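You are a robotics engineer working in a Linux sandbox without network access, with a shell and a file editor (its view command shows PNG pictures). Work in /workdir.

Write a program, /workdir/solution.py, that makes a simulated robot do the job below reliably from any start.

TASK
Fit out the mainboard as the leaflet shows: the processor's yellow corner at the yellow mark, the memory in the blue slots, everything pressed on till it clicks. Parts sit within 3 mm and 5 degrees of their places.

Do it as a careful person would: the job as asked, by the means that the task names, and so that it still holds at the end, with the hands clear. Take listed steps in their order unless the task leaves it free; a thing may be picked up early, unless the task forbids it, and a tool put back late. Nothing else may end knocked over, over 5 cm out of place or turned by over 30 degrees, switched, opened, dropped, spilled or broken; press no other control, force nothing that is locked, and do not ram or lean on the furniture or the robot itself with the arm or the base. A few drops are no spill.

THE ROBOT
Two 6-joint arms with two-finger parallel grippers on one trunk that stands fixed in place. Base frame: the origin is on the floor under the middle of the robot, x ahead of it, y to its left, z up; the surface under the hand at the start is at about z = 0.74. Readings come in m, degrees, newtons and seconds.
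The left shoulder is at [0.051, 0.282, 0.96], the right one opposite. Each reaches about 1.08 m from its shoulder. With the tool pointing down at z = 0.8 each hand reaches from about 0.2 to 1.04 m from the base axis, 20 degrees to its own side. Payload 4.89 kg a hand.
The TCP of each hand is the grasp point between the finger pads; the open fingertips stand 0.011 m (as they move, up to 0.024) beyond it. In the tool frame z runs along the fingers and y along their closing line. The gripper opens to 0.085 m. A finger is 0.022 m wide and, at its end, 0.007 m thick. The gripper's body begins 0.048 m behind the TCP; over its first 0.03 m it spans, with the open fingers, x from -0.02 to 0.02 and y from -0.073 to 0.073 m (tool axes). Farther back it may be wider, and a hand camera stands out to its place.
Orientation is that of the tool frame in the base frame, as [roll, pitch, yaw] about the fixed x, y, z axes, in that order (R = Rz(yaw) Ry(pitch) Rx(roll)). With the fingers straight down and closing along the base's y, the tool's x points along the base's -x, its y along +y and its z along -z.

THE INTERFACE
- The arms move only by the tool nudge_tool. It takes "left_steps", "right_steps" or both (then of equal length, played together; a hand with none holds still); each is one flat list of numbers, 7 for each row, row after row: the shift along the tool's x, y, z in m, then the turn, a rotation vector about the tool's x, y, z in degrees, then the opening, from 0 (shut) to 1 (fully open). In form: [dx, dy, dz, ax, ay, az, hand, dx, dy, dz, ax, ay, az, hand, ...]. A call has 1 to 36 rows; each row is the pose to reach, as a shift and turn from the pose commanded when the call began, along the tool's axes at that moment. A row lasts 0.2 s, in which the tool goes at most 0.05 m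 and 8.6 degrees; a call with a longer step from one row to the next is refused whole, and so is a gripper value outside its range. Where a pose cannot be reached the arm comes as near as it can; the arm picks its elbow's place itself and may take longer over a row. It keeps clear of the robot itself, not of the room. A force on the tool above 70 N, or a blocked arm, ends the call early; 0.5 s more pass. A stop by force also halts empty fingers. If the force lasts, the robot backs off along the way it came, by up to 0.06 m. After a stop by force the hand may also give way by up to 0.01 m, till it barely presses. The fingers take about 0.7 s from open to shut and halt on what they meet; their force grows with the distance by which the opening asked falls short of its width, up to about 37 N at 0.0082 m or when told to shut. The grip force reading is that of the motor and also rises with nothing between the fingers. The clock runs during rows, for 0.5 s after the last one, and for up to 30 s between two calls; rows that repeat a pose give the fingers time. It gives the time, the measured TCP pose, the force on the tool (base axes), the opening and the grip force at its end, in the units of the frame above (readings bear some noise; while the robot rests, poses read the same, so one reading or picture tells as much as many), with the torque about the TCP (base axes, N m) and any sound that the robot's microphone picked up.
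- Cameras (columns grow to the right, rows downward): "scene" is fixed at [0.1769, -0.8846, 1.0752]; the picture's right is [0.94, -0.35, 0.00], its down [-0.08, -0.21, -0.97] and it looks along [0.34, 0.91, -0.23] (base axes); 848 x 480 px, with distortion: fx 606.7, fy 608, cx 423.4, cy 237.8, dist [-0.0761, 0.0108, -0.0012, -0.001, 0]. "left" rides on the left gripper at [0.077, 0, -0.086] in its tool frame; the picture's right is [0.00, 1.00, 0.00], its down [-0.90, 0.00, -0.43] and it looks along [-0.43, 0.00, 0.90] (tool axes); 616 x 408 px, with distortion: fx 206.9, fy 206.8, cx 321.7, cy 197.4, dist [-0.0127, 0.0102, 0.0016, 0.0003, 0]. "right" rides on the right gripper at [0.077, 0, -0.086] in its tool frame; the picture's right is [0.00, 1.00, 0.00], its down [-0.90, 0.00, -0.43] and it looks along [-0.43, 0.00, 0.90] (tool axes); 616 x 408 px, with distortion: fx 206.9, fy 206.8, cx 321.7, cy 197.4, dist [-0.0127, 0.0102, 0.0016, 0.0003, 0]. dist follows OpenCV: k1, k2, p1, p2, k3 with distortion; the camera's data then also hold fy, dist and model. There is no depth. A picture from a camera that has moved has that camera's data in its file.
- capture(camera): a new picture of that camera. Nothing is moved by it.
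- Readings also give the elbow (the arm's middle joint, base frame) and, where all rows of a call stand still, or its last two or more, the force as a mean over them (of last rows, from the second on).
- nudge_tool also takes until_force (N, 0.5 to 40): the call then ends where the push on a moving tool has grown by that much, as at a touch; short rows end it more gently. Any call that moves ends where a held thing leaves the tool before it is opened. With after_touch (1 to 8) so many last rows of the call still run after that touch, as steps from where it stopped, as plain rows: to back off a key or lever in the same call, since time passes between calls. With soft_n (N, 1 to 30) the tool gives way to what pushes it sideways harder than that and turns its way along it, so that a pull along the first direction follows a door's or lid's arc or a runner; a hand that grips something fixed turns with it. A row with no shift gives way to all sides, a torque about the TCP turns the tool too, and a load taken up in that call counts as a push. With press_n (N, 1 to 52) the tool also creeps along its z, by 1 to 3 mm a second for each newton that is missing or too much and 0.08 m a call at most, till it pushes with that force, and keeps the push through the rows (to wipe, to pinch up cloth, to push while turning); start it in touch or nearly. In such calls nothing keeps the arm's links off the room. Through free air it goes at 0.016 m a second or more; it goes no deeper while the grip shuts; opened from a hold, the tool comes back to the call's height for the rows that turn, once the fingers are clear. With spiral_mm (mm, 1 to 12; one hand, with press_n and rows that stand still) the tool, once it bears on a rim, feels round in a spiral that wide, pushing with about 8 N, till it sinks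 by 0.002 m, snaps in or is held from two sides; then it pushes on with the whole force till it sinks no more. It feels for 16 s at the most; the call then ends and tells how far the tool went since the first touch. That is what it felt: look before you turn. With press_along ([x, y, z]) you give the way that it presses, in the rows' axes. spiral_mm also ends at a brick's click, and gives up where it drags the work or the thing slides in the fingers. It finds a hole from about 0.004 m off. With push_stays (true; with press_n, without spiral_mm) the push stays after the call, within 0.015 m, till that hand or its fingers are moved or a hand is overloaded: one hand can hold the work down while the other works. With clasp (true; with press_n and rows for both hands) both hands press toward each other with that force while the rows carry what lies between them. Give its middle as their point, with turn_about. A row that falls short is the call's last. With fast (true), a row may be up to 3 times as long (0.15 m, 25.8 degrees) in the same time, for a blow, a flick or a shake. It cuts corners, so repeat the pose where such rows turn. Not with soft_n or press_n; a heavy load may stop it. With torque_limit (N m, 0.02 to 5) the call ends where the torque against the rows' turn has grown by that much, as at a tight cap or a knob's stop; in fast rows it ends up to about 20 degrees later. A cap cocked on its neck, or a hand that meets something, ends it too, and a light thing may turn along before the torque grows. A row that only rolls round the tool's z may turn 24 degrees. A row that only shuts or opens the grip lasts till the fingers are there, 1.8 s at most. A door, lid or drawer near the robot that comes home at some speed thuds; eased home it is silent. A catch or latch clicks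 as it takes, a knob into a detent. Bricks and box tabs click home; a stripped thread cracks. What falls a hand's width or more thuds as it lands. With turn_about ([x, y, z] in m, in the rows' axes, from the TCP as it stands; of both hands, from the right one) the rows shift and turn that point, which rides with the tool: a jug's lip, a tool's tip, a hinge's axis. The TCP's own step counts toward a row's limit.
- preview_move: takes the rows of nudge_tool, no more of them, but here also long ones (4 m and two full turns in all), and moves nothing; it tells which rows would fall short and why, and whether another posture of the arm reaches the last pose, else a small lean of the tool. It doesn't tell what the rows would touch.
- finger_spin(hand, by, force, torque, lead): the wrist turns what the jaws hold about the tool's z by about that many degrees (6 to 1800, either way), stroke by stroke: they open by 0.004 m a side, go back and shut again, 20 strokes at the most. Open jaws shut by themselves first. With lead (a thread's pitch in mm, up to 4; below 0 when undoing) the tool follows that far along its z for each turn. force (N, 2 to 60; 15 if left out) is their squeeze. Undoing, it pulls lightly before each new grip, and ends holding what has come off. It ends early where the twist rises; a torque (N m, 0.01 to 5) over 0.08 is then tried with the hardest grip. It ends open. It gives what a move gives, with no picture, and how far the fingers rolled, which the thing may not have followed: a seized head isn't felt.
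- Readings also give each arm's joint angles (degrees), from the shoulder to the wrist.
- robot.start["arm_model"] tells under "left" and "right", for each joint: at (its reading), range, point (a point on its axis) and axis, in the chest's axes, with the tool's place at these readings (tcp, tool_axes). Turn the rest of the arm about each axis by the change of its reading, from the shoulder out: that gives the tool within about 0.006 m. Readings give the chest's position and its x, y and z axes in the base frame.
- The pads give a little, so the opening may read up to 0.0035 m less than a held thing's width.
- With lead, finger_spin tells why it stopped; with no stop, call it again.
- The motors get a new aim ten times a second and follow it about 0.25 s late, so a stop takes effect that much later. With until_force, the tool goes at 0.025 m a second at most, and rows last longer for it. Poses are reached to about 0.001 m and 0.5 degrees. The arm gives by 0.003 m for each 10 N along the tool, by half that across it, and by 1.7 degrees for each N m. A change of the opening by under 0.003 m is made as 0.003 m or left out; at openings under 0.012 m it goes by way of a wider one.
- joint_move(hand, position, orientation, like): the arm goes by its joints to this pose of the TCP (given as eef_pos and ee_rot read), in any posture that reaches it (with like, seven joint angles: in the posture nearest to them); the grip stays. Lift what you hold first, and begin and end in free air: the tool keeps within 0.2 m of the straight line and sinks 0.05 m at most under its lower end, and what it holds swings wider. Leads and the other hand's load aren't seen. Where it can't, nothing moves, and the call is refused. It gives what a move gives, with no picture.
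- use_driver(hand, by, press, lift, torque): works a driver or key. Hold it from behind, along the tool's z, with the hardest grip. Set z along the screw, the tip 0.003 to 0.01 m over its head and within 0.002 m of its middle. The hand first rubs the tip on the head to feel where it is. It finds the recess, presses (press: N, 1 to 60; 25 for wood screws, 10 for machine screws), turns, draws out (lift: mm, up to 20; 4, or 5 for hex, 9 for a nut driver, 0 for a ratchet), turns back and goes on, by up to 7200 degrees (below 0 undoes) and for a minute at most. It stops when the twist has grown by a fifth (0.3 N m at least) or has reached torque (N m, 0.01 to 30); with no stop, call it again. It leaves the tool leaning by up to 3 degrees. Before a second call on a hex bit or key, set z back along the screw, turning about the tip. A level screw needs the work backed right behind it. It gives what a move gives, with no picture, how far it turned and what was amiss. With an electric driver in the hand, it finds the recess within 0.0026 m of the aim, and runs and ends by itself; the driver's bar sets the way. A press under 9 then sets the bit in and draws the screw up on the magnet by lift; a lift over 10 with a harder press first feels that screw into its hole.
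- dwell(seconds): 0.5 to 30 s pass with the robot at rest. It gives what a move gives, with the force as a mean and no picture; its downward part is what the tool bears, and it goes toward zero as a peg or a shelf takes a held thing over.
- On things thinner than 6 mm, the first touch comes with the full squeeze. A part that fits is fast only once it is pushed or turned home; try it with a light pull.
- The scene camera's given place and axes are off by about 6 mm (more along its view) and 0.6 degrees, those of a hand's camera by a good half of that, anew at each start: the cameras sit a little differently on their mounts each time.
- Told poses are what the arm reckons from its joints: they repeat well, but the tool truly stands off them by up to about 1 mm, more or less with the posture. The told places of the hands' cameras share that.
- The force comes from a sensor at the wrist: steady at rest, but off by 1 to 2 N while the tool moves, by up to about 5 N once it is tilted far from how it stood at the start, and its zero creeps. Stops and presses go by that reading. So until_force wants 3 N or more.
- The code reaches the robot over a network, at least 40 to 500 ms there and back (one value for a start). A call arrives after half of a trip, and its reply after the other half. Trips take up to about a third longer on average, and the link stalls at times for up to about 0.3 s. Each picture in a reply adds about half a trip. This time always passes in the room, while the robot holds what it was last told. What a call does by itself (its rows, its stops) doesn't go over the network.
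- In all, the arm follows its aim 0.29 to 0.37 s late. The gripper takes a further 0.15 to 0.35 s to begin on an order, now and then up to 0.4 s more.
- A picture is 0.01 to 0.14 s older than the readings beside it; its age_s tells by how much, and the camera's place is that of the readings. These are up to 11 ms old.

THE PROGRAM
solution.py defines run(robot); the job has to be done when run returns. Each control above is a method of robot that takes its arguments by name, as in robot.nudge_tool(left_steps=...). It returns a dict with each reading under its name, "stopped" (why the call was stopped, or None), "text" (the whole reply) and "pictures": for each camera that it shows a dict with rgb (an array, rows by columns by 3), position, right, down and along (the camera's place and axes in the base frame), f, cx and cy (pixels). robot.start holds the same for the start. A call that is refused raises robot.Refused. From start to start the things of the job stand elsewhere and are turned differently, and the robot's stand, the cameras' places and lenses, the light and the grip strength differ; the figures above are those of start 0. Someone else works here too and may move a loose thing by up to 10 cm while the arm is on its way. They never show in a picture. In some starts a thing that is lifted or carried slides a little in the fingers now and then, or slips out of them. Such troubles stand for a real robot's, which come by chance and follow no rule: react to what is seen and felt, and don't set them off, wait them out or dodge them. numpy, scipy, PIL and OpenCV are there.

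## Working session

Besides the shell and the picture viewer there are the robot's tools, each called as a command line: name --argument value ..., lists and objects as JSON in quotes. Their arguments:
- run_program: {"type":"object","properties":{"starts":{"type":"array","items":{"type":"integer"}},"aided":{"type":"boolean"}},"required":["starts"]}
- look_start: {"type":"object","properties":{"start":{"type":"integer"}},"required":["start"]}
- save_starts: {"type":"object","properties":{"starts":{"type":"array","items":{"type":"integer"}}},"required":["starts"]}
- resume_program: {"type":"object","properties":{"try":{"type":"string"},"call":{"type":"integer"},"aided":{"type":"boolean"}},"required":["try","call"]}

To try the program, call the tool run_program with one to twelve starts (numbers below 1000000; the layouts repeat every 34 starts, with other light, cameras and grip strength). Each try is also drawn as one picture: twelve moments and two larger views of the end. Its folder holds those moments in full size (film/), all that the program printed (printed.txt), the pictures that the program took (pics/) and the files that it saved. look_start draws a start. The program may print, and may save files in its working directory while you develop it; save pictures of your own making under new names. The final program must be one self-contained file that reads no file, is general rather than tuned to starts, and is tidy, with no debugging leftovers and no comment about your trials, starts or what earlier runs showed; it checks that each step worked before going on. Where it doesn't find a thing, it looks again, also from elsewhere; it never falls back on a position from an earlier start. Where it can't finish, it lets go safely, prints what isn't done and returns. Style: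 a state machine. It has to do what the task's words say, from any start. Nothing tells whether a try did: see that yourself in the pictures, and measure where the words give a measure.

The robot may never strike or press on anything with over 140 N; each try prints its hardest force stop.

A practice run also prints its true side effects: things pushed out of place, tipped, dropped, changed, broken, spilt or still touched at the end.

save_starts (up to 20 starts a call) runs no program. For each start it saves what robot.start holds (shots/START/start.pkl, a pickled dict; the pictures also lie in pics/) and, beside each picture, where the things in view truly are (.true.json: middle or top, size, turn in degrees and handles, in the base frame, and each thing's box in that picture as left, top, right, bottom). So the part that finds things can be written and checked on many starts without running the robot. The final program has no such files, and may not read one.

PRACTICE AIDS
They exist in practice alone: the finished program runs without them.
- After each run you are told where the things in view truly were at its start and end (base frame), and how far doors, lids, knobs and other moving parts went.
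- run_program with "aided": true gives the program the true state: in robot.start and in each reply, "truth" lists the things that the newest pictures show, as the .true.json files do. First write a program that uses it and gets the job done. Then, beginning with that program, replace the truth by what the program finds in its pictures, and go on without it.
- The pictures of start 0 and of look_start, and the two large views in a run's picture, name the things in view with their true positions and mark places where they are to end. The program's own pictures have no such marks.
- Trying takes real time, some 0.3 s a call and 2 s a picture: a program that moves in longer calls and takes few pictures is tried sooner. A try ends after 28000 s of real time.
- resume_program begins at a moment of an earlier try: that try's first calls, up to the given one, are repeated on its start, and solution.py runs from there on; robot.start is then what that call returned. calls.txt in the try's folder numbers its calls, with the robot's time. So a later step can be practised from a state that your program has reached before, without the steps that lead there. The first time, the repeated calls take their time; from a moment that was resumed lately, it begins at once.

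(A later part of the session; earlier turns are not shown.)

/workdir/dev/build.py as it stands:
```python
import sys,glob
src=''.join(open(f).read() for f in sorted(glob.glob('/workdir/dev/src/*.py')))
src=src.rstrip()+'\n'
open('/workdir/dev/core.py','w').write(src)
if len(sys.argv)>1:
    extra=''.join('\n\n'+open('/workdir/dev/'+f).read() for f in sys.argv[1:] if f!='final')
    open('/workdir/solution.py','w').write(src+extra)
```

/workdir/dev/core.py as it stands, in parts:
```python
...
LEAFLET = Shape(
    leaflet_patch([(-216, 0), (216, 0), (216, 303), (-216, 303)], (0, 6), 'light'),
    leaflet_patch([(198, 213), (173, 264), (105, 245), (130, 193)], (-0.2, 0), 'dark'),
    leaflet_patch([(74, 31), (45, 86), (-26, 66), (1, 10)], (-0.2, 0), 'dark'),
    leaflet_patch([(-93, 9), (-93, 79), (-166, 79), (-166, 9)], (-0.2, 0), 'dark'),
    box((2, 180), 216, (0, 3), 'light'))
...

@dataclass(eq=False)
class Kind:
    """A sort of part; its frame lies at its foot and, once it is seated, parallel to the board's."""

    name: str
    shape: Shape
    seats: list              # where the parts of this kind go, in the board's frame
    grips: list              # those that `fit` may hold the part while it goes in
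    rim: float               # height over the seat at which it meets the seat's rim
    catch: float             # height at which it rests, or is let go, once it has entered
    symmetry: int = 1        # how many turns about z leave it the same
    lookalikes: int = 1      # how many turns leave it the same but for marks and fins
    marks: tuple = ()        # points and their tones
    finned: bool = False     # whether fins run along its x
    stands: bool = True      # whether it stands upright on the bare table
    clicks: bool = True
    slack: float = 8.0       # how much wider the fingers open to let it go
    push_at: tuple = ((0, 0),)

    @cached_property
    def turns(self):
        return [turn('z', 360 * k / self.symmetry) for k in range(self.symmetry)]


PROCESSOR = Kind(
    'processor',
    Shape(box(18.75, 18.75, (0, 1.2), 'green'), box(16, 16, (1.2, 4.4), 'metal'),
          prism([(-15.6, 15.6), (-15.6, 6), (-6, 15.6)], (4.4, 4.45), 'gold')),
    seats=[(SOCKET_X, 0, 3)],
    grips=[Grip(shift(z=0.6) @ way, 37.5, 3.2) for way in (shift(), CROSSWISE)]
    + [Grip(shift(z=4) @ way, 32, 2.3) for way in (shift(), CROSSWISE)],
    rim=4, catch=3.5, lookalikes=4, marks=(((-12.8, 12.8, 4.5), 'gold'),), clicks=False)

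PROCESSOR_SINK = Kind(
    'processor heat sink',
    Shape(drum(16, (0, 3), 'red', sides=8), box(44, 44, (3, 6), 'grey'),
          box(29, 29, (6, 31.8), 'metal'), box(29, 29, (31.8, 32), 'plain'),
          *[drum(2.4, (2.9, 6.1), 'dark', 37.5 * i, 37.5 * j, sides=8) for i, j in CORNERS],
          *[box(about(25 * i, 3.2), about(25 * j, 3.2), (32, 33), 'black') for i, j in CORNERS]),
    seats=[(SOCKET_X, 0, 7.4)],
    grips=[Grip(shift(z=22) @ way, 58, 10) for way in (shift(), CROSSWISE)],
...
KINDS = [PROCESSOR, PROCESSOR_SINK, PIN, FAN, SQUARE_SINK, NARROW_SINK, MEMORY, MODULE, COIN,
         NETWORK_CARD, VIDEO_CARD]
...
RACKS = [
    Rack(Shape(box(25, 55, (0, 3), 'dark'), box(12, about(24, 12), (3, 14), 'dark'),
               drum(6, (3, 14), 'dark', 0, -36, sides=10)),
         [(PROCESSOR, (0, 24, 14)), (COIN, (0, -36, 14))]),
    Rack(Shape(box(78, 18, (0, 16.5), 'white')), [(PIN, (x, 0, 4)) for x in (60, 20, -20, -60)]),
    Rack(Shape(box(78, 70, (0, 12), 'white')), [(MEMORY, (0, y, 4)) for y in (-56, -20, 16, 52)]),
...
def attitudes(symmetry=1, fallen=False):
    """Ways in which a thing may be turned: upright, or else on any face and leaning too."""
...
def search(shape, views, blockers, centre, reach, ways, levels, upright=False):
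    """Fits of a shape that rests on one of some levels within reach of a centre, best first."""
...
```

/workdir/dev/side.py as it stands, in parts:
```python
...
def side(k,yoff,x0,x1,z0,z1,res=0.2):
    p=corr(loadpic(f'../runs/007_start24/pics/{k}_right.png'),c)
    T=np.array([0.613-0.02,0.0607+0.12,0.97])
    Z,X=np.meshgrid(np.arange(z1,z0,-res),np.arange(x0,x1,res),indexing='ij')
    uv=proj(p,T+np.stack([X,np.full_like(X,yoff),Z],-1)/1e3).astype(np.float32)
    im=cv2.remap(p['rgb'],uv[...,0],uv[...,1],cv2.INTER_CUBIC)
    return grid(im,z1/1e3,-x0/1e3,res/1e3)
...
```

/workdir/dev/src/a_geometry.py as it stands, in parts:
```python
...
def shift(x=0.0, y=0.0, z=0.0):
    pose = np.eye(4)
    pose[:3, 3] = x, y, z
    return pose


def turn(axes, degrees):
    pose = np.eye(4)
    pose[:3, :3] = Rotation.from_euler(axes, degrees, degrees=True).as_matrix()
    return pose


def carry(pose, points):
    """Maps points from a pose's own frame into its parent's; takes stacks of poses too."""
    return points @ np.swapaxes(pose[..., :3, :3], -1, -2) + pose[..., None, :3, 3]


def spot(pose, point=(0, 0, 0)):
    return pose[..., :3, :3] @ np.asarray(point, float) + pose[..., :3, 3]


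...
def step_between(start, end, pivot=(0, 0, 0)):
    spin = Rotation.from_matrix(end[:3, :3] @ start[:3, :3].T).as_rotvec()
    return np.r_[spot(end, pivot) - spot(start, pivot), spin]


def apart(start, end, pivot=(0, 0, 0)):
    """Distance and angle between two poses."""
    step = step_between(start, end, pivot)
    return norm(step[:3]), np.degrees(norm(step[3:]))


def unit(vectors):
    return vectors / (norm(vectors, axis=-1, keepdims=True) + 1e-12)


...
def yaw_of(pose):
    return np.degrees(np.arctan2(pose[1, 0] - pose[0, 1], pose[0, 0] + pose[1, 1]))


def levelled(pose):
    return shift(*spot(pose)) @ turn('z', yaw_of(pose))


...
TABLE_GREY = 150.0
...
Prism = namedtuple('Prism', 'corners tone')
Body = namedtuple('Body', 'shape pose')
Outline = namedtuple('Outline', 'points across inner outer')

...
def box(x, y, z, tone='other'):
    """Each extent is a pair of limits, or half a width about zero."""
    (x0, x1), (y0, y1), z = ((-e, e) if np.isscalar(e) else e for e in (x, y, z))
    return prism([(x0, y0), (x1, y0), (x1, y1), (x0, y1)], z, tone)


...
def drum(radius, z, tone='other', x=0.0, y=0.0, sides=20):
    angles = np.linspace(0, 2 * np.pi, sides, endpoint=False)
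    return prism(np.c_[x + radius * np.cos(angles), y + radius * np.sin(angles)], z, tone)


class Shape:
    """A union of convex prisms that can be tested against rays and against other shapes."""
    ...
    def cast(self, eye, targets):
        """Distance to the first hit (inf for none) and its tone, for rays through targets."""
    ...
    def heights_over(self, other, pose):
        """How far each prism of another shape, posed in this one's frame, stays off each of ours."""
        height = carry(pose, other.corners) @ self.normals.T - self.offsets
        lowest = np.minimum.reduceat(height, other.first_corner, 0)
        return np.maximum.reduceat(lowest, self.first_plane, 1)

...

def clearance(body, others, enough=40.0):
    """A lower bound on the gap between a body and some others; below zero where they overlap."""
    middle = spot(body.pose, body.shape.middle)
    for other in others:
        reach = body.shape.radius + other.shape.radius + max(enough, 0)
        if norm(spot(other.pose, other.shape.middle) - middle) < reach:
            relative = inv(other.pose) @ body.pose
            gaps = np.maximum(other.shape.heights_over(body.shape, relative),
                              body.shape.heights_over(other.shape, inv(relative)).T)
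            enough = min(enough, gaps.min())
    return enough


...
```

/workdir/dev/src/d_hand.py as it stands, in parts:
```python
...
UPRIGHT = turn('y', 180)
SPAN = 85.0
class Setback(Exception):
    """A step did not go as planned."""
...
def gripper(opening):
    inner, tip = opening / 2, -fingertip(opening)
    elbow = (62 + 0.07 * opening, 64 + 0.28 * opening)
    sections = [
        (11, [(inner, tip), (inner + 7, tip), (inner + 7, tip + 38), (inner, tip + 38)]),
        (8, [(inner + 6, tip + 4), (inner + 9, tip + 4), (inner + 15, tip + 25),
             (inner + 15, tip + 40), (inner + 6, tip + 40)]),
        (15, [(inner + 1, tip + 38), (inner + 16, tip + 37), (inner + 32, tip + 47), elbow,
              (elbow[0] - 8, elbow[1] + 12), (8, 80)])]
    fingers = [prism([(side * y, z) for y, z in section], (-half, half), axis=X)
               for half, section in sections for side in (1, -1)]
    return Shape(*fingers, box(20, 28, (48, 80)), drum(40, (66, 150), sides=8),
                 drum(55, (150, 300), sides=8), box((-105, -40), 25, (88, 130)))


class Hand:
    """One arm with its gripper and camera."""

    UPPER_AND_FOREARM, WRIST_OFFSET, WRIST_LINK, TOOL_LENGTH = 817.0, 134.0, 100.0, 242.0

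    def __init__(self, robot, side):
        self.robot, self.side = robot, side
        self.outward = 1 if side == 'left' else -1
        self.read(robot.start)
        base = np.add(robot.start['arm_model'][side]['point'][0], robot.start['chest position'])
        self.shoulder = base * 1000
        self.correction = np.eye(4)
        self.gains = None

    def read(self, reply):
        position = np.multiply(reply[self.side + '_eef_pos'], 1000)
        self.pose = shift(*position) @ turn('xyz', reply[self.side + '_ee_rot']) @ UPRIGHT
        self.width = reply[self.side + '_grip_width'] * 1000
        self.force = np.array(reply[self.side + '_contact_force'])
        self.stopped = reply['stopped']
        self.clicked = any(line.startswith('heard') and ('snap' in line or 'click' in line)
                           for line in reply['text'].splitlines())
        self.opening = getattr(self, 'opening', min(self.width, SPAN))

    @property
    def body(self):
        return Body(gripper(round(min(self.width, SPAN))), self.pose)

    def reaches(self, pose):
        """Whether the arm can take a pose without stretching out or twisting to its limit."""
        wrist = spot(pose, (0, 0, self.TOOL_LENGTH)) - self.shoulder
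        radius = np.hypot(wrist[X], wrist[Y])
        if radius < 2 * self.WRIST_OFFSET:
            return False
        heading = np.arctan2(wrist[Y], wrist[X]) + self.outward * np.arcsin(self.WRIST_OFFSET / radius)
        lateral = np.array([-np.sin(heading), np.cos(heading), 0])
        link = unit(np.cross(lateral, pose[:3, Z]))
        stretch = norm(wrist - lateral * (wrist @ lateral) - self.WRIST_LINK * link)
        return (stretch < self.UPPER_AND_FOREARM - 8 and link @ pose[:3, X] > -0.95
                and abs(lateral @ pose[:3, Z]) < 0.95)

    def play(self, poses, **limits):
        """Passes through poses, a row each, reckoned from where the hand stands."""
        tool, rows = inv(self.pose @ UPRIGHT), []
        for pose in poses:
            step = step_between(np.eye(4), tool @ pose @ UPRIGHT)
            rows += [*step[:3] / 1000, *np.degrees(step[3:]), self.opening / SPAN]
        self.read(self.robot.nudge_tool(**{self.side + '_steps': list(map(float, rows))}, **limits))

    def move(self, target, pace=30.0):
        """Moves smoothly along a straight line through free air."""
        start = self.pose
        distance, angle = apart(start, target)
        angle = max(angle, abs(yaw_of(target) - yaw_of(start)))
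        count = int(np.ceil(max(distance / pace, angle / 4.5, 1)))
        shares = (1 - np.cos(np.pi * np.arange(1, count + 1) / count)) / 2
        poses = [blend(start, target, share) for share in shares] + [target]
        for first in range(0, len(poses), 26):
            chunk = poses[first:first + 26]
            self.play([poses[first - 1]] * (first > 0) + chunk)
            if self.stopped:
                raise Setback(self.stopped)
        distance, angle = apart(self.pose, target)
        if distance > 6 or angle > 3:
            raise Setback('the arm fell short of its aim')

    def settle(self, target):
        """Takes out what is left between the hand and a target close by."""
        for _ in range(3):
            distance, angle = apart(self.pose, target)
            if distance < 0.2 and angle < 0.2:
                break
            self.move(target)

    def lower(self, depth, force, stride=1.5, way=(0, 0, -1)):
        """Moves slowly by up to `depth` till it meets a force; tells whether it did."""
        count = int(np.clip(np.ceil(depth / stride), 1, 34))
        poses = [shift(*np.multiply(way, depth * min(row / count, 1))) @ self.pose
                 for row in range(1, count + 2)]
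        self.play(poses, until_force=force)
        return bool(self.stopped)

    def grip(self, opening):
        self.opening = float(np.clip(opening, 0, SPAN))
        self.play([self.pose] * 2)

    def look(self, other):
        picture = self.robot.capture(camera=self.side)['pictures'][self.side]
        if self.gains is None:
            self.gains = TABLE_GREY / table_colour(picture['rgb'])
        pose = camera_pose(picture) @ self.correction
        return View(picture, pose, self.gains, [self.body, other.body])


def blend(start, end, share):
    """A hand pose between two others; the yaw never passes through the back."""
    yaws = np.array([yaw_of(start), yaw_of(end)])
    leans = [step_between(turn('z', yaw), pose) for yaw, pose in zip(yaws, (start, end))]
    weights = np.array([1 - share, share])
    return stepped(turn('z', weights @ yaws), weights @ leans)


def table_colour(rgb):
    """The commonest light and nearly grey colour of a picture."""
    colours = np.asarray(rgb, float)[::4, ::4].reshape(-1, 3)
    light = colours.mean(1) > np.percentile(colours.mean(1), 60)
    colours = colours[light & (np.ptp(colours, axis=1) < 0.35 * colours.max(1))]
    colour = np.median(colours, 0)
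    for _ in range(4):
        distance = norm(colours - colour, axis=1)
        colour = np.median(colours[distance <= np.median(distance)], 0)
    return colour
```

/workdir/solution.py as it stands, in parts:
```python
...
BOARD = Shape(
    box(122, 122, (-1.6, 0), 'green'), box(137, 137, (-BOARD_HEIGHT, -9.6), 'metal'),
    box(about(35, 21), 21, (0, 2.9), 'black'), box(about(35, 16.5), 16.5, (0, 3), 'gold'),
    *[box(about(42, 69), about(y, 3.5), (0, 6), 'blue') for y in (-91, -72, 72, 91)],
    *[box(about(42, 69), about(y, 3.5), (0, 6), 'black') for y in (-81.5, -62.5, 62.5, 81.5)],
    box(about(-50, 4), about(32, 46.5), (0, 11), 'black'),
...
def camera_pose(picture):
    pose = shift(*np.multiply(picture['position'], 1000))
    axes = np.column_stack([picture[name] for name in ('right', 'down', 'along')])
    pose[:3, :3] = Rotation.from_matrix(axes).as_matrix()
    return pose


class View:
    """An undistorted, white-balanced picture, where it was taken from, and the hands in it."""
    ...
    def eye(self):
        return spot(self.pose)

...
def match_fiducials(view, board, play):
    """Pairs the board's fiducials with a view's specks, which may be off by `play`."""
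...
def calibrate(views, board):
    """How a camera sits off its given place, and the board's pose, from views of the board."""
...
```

```bash
cd /workdir/dev; python3 - <<'EOF'
import re
p='src/a_geometry.py';s=open(p).read()
s=s.replace("Body = namedtuple('Body', 'shape pose')\n","")
s=s[:s.index("def clearance(")]+'''@dataclass(eq=False)
class Body:
    """A shape at a pose."""

    shape: Shape
    pose: np.ndarray

    @cached_property
    def bounds(self):
        corners = carry(self.pose, self.shape.corners)
        return corners.min(0), corners.max(0)

    @cached_property
    def back(self):
        return inv(self.pose)


def clearance(body, others, enough):
    """A lower bound on the gap between a body and some others; below zero where they overlap."""
    low, high = body.bounds
    for other in others:
        if np.maximum(other.bounds[0] - high, low - other.bounds[1]).max() < enough:
            gaps = np.maximum(other.shape.heights_over(body.shape, other.back @ body.pose),
                              body.shape.heights_over(other.shape, body.back @ other.pose).T)
            enough = min(enough, gaps.min())
    return enough


def hidden(eye, points, blockers):
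    """Which of the points some body hides from the eye."""
    result = np.zeros(len(points), bool)
    if len(points):
        ranges = norm(points - eye, axis=1)
        low, high = np.minimum(points.min(0), eye), np.maximum(points.max(0), eye)
        for body in blockers:
            if np.maximum(body.bounds[0] - high, low - body.bounds[1]).max() < 0:
                distance, _ = body.shape.cast(spot(body.back, eye), carry(body.back, points))
                result |= distance < ranges - 1.5
    return result


'''
open(p,'w').write(s)

p='src/d_hand.py';s=open(p).read()
s=s.replace('''    return Shape(*fingers, box(20, 28, (48, 80)), drum(40, (66, 150), sides=8),
                 drum(55, (150, 300), sides=8), box((-105, -40), 25, (88, 130)))''','''    return Shape(*fingers, box(20, 28, (48, 80)), drum(42, (66, 150), sides=8),
                 drum(58, (150, 300), sides=8), box((-105, 54), 20, (80, 128)))''')
s=s[:s.index("class Hand:")]+'''class Hand:
    """One arm with its gripper and camera."""

    ARM_LENGTH, WRIST_OFFSET, WRIST_LINK, TOOL_LENGTH = 817.0, 134.0, 100.0, 242.0

    def __init__(self, robot, side):
        self.robot, self.side = robot, side
        self.outward = 1 if side == 'left' else -1
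        base = np.add(robot.start['arm_model'][side]['point'][0], robot.start['chest position'])
        self.shoulder = base * 1000
        self.frame = np.eye(4)    # takes this arm's readings into the frame shared by both arms
        self.mount = np.eye(4)    # how the camera sits off its given place
        self.other = self.gains = self.load = None
        self.read(robot.start)
        self.opening = min(self.width, SPAN)

    def read(self, reply):
        position = np.multiply(reply[self.side + '_eef_pos'], 1000)
        self.reading = shift(*position) @ turn('xyz', reply[self.side + '_ee_rot']) @ UPRIGHT
        self.width = reply[self.side + '_grip_width'] * 1000
        self.force = np.array(reply[self.side + '_contact_force'])
        self.stopped = reply['stopped']
        self.clicked = any(line.startswith('heard') and ('snap' in line or 'click' in line)
                           for line in reply['text'].splitlines())

    @property
    def pose(self):
        return self.frame @ self.reading

    @property
    def body(self):
        return Body(gripper(round(self.width)), self.pose)

    def reaches(self, pose):
        """Whether the arm can take a pose without stretching out or twisting to its limit."""
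        wrist = spot(pose, (0, 0, self.TOOL_LENGTH)) - self.shoulder
        radius = np.hypot(wrist[X], wrist[Y])
        if radius < 1.5 * self.WRIST_OFFSET or abs(yaw_of(pose)) > 140:
            return False
        heading = np.arctan2(wrist[Y], wrist[X]) + self.outward * np.arcsin(self.WRIST_OFFSET / radius)
        lateral = np.array([-np.sin(heading), np.cos(heading), 0])
        link = unit(np.cross(lateral, pose[:3, Z]))
        stretch = norm(wrist - lateral * (wrist @ lateral) - self.WRIST_LINK * link)
        return (130 < stretch < self.ARM_LENGTH - 8 and link @ pose[:3, X] > -0.95
                and abs(lateral @ pose[:3, Z]) < 0.95)

    def play(self, poses, **limits):
        """Passes through poses, a row each, reckoned from where the hand stands."""
        tool, rows = inv(self.pose @ UPRIGHT), []
        for pose in poses:
            step = step_between(np.eye(4), tool @ pose @ UPRIGHT)
            rows += [*step[:3] / 1000, *np.degrees(step[3:]), self.opening / SPAN]
        self.read(self.robot.nudge_tool(**{self.side + '_steps': list(map(float, rows))}, **limits))
        if self.load and 'left the tool' in str(self.stopped):
            self.load.hand_to(None)
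            raise Setback('it slipped out of the fingers')

    def move(self, target, pace=40.0):
        """Moves smoothly along a straight line through free air."""
        start = self.pose
        distance, angle = apart(start, target)
        angle = max(angle, abs(yaw_of(target) - yaw_of(start)))
        cruise = int(np.ceil(max(distance / pace, angle / 7, 1)))
        if cruise > 22:
            self.move(blend(start, target, 0.5), pace)
            return self.move(target, pace)
        speeds = np.convolve(np.ones(cruise), np.ones(3 if distance > 8 or angle > 4 else 1))
        self.play([blend(start, target, share) for share in speeds.cumsum() / speeds.sum()] + [target])
        distance, angle = apart(self.pose, target)
        if self.stopped or distance > 6 or angle > 3:
            raise Setback(self.stopped or 'the arm fell short of its aim')

    def settle(self, target):
        """Takes out what is left between the hand and a target close by."""
        for _ in range(3):
            distance, angle = apart(self.pose, target)
            if distance < 0.2 and angle < 0.2:
                break
            self.move(target)

    def feel(self, depth, force, stride=1.5, way=(0, 0, -1)):
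        """Moves slowly by up to `depth` till it meets a force; tells whether it did."""
        count = int(np.clip(np.ceil(depth / stride), 1, 34))
        poses = [shift(*np.multiply(way, depth * min(row / count, 1))) @ self.pose
                 for row in range(1, count + 2)]
        self.play(poses, until_force=force)
        return bool(self.stopped)

    def grip(self, opening):
        self.opening = float(np.clip(opening, 0, SPAN))
        self.play([self.pose] * 2)

    def look(self):
        picture = self.robot.capture(camera=self.side)['pictures'][self.side]
        if self.gains is None:
            self.gains = TABLE_GREY / table_colour(picture['rgb'])
        pose = self.frame @ camera_pose(picture) @ self.mount
        return View(picture, pose, self.gains, [self.body, self.other.body])


'''+s[s.index("def blend("):]
s=s.replace('''    light = colours.mean(1) > np.percentile(colours.mean(1), 60)
    colours = colours[light & (np.ptp(colours, axis=1) < 0.35 * colours.max(1))]
''','''    colours = colours[colours.min(1) >= np.percentile(colours.min(1), 60)]
''').replace("    return colour\n","    return np.maximum(colour, 1)\n")
open(p,'w').write(s)
EOF
cat > src/f_bench.py <<'EOF'
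# -------------------------------------------------------------------------------- the bench

TABLE = Shape(box(2000, 2000, (-50, 0), 'plain'))
CLUTTER_HEIGHT = 45    # long ways stay above this, since loose things may have been moved


@dataclass(eq=False)
class Part:
    """One part; its place is told in the frame of the hand that holds it, if any does."""

    kind: Kind
    place: np.ndarray
    holder: Hand = None
    seated: bool = False

    @property
    def pose(self):
        return self.holder.pose @ self.place if self.holder else self.place

    @pose.setter
    def pose(self, pose):
        self.place = inv(self.holder.pose) @ pose if self.holder else pose

    @property
    def body(self):
        return Body(self.kind.shape, self.pose)

    @property
    def middle(self):
        return spot(self.pose, self.kind.shape.middle)

    def hand_to(self, hand):
        pose = self.pose
        if self.holder:
            self.holder.load = None
        if hand:
            hand.load = self
        self.holder, self.pose = hand, pose


class Bench:
    """What is known of the things on the table, and safe ways for the hands among them."""

    def __init__(self, robot):
        self.hands = left, right = Hand(robot, 'left'), Hand(robot, 'right')
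        left.other, right.other = right, left
        self.table, self.board = 740.0, None
        self.fixtures, self.parts = [], []

    def things(self, without=None):
        parts = [part.body for part in self.parts if part is not without]
        return [Body(TABLE, shift(z=self.table)), *self.fixtures, *parts]

    def is_free(self, hand, start, end, margin):
        """Whether a hand and its load keep a margin on the straight way between two poses."""
        others = [*self.things(hand.load), hand.other.body]
        if norm((spot(end) - spot(start))[:2]) > 150:
            others.append(Body(TABLE, shift(z=self.table + CLUTTER_HEIGHT)))
        distance, angle = apart(start, end)
        for share in np.linspace(0, 1, int(np.ceil(distance / 15 + angle / 8)) + 1):
            pose = blend(start, end, share)
            moving = [Body(gripper(round(max(hand.width, hand.opening))), pose)]
            if hand.load:
                moving.append(Body(hand.load.kind.shape, pose @ hand.load.place))
            if any(clearance(body, others, margin) < margin for body in moving):
                return False
        return True

    def travel(self, hand, target):
        """Goes to a pose by the lowest free way: straight, or up, across and down again."""
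        start, pace = hand.pose, 25 if hand.load else 40
        if self.is_free(hand, start, target, 20):
            return hand.move(target, pace)
        top = max(spot(start)[Z], spot(target)[Z])
        for lift, detour in sorted(product(range(0, 270, 30), (0, 80, 160)), key=sum):
            up, over = (shift(z=top + lift - spot(pose)[Z]) @ pose for pose in (start, target))
            way = [up, shift(-detour) @ blend(up, over, 0.5), over] if detour else [up, over]
            if all(self.is_free(hand, *leg, 20) for leg in zip(way, way[1:])):
                for pose in (*way, target):
                    if max(apart(hand.pose, pose)) > 2:
                        hand.move(pose, pace)
                return None
        raise Setback('no free way leads there')

    def rest(self, hand):
        """Takes a hand out of the way, to its own side."""
        pose = shift(420, hand.outward * 480, self.table + 260)
        if apart(hand.pose, pose)[0] > 10:
            self.travel(hand, pose)


EOF
cat > harness.py <<'EOF'
import pickle,time as _t
np.set_printoptions(precision=1,suppress=True,linewidth=200)
LOG=[];TRUTH={};TAG=['']
class Spy:
    def __init__(s,r): s.r=r;s.start=r.start;s.Refused=r.Refused;s.n=0;s.last=r.start
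    def __getattr__(s,k):
        f=getattr(s.r,k)
        def g(**a):
            s.n+=1;s.last=f(**a);return s.last
        return g
_look=Hand.look
def _l(H):
    v=_look(H);v.i=H.robot.n
    LOG.append(dict(n=H.robot.n,tag=TAG[0],side=H.side,pose=v.pose,hands=[(h.pose,h.width) for h in (H,H.other)],gains=H.gains,truth=H.robot.last.get('truth'),board=BENCH[0].board,
        fixtures=[(SHAPES.index(b.shape),b.pose) for b in BENCH[0].fixtures],parts=[(KINDS.index(p.kind),p.pose,bool(p.holder),p.seated) for p in BENCH[0].parts]))
    pickle.dump(LOG,open('log.pkl','wb'));return v
Hand.look=_l
SHAPES=[BOARD,LEAFLET]+[r.shape for r in RACKS]
BENCH=[None];_bi=Bench.__init__
def _b(s,r): _bi(s,r);BENCH[0]=s
Bench.__init__=_b
EOF
cat > t_survey.py <<'EOF'
def run(robot):
    robot=Spy(robot);B=Bench(robot)
    for H in B.hands: H.move(shift(560,H.outward*250,1070))
    TAG[0]='first';vs=[H.look() for H in B.hands]
    f=search(BOARD,vs,[],np.array([600,0,0.]),(300,350),attitudes(),[740],True)
    board=levelled(f[0].pose);print('board',spot(board),yaw_of(board),f[0].quality)
    B.board=board;B.fixtures=[Body(BOARD,board)];bs=[]
    B.rest(B.hands[1])
    for H in B.hands:
        vs=[];o=H.outward;TAG[0]='cal'
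        for x,y,z,e in [(30,0,90,(o*20,0,0)),(20,30,75,(0,0,60)),(10,0,80,(0,0,0)),(20,-30,75,(0,0,-60)),(0,0,90,(0,-20,0)),(30,-o*10,85,(-o*30,0,0))]:
            H.move(board@shift(x,y,z)@turn('xyz',e));vs.append(H.look())
        H.mount,b=calibrate(vs,board);bs.append(b)
        print([len(match_fiducials(v,board,16)[0]) for v in vs],spot(b))
        B.board=b;TAG[0]='survey'
        for x,y in [(-210,130),(-70,150),(50,150),(50,320),(-70,320),(-210,320)]:
            H.move(board@shift(x+77,o*y,185));H.look()
        B.rest(H)
    T=[]
    for l in LOG:
        for t in l['truth']:
            c=np.array(t.get('centre',t.get('top')))*1e3
            if not any(n==t['name'] and norm(c-d)<8 for n,d,_ in T): T.append((t['name'],c,t))
    print(sorted({n for n,_,_ in T}-{k.name for k in KINDS}))
    done=set()
    for H in B.hands:
        for n,c,t in T:
            loc=spot(inv(board),c)
            if np.sign(loc[1])!=H.outward or abs(loc[1])>460 or (n in done and 'narrow' not in n): continue
            if not(n in [k.name for k in KINDS] or 'sink' in n): continue
            done.add(n);TAG[0]=n;H.opening=85 if n in('processor heat sink','cooler fan') else 50
            top=c[2]+t['size'][2]*500
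            yaw=(t.get('yaw',0)+45)%90-45 if 'card' not in n else -90
            for dx,dy,dz in [(40,55,85),(40,-55,85),(0,0,60)]:
                p=shift(c[0],c[1],top)@turn('z',yaw)@shift(dx,dy,dz)
                p=shift(min(0,135-spot(inv(board)@p)[0]))@p
                while not H.reaches(p) and p[0,3]>500: p=shift(-15)@p
                try:
                    if dx==40 and dy>0:
                        H.move(shift(z=930-H.pose[2,3])@H.pose);H.move(shift(z=930-p[2,3])@p)
                    H.move(p);H.look()
                except Setback as x: print(n,x,spot(p),spot(H.pose))
        H.move(shift(z=960-H.pose[2,3])@H.pose);B.rest(H)
    rng=np.random.default_rng(int(abs(board[0,3]*1000)));PV=[]
    for H in B.hands:
        H.move(shift(520,H.outward*150,1000))
        for i in range(14):
            p=shift(rng.uniform(280,950),H.outward*rng.uniform(-200,450),rng.uniform(760,950))@turn('z',rng.uniform(-135,135))@turn('y',rng.choice([0,0,30,-30,45,-45,60,-60]))
            s=step_between(np.eye(4),inv(H.pose@UPRIGHT)@p@UPRIGHT)
            r=robot.preview_move(**{H.side+'_steps':list(map(float,[*s[:3]/1000,*np.degrees(s[3:]),1]))})
            PV.append((H.side,p,bool(H.reaches(p)),{k:v for k,v in r.items() if k not in('pictures','truth')}))
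        B.rest(H)
    pickle.dump(PV,open('pv.pkl','wb'))
EOF
python3 build.py harness.py t_survey.py; python3 -c "
import json;print(json.load(open('/workdir/shots/0/pics/000_right.true.json'))[:2] if 1 else 0)" 2>&1 | cut -c1-700; python3 -m pyflakes ../solution.py 2>&1 | head
```

```text
Traceback (most recent call last):
  File "<string>", line 2, in <module>
    import json;print(json.load(open('/workdir/shots/0/pics/000_right.true.json'))[:2] if 1 else 0)
                      ~~~~~~~~~~~~~~~~~~~~~~~~~~~~~~~~~~~~~~~~~~~~~~~~~~~~~~~~~~~~^^^^
KeyError: slice(None, 2, None)
python3.13: No module named pyflakes
```

```bash
cd /workdir; head -c 900 shots/0/pics/000_right.true.json | tr -d ' \n'; echo; grep -n "truth\|\['" dev/base0.py | head -8
```

```text
{"time_s":0.0,"things":[{"name":"processor","centre":[0.366,-0.167,0.754],"size":[0.038,0.038,0.004],"yaw":-91.0,"tilt":24,"foot_top_z":[0.744,0.763]},{"name":"processorheatsink","centre":[0.583,-0.16,0.758],"size":[0.088,0.088,0.036],"yaw":150.0,"tilt":0,"foot_top_z":[0.74,0.776],"box":[269,84,336,155]},{"name":"coincell","centre":[0.363,-0.209,0.756],"size":[0.02,0.02,0.003],"yaw":-90.0,"tilt":0,"foot_top_z":[0.754,0.757]},{"name":"pushpin","centre":[0.473,-0.275,0.762],"size":[0.012,0.012,0.036],"yaw":-90.0,"tilt":0,"foot_top_z":[0.744,0.78],"box":[207,35,222,48]},{"name":"pushpin","centre":[0.513,-0.275,0.762],"size":[0.012,0.012,0.036],"yaw":-90.0,"tilt":0,"foot_top_z":[0.744,0.78],"box":[214,69,228,79]},{"name":"pushpin","centre":[0.553,-0.275,0.762],"size":[0.012,0.
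10:def extra(r): return [l for l in r['text'].split('\n') if not l.startswith(('left_','right_','chest','time','left joints','right joints'))]
28:        bad=r['stopped'] or np.abs(e).max()>1.5 or np.abs(ea).max()>0.8
29:        if bad or say or extra(r): print(say,s.name,'t',r['time'],'p',s.p,'err',np.round(e,1),np.round(ea,1),'f',s.f,'m',s.m,'w',s.w,r[s.name+'_gripper_force'],r['stopped'],extra(r))
```

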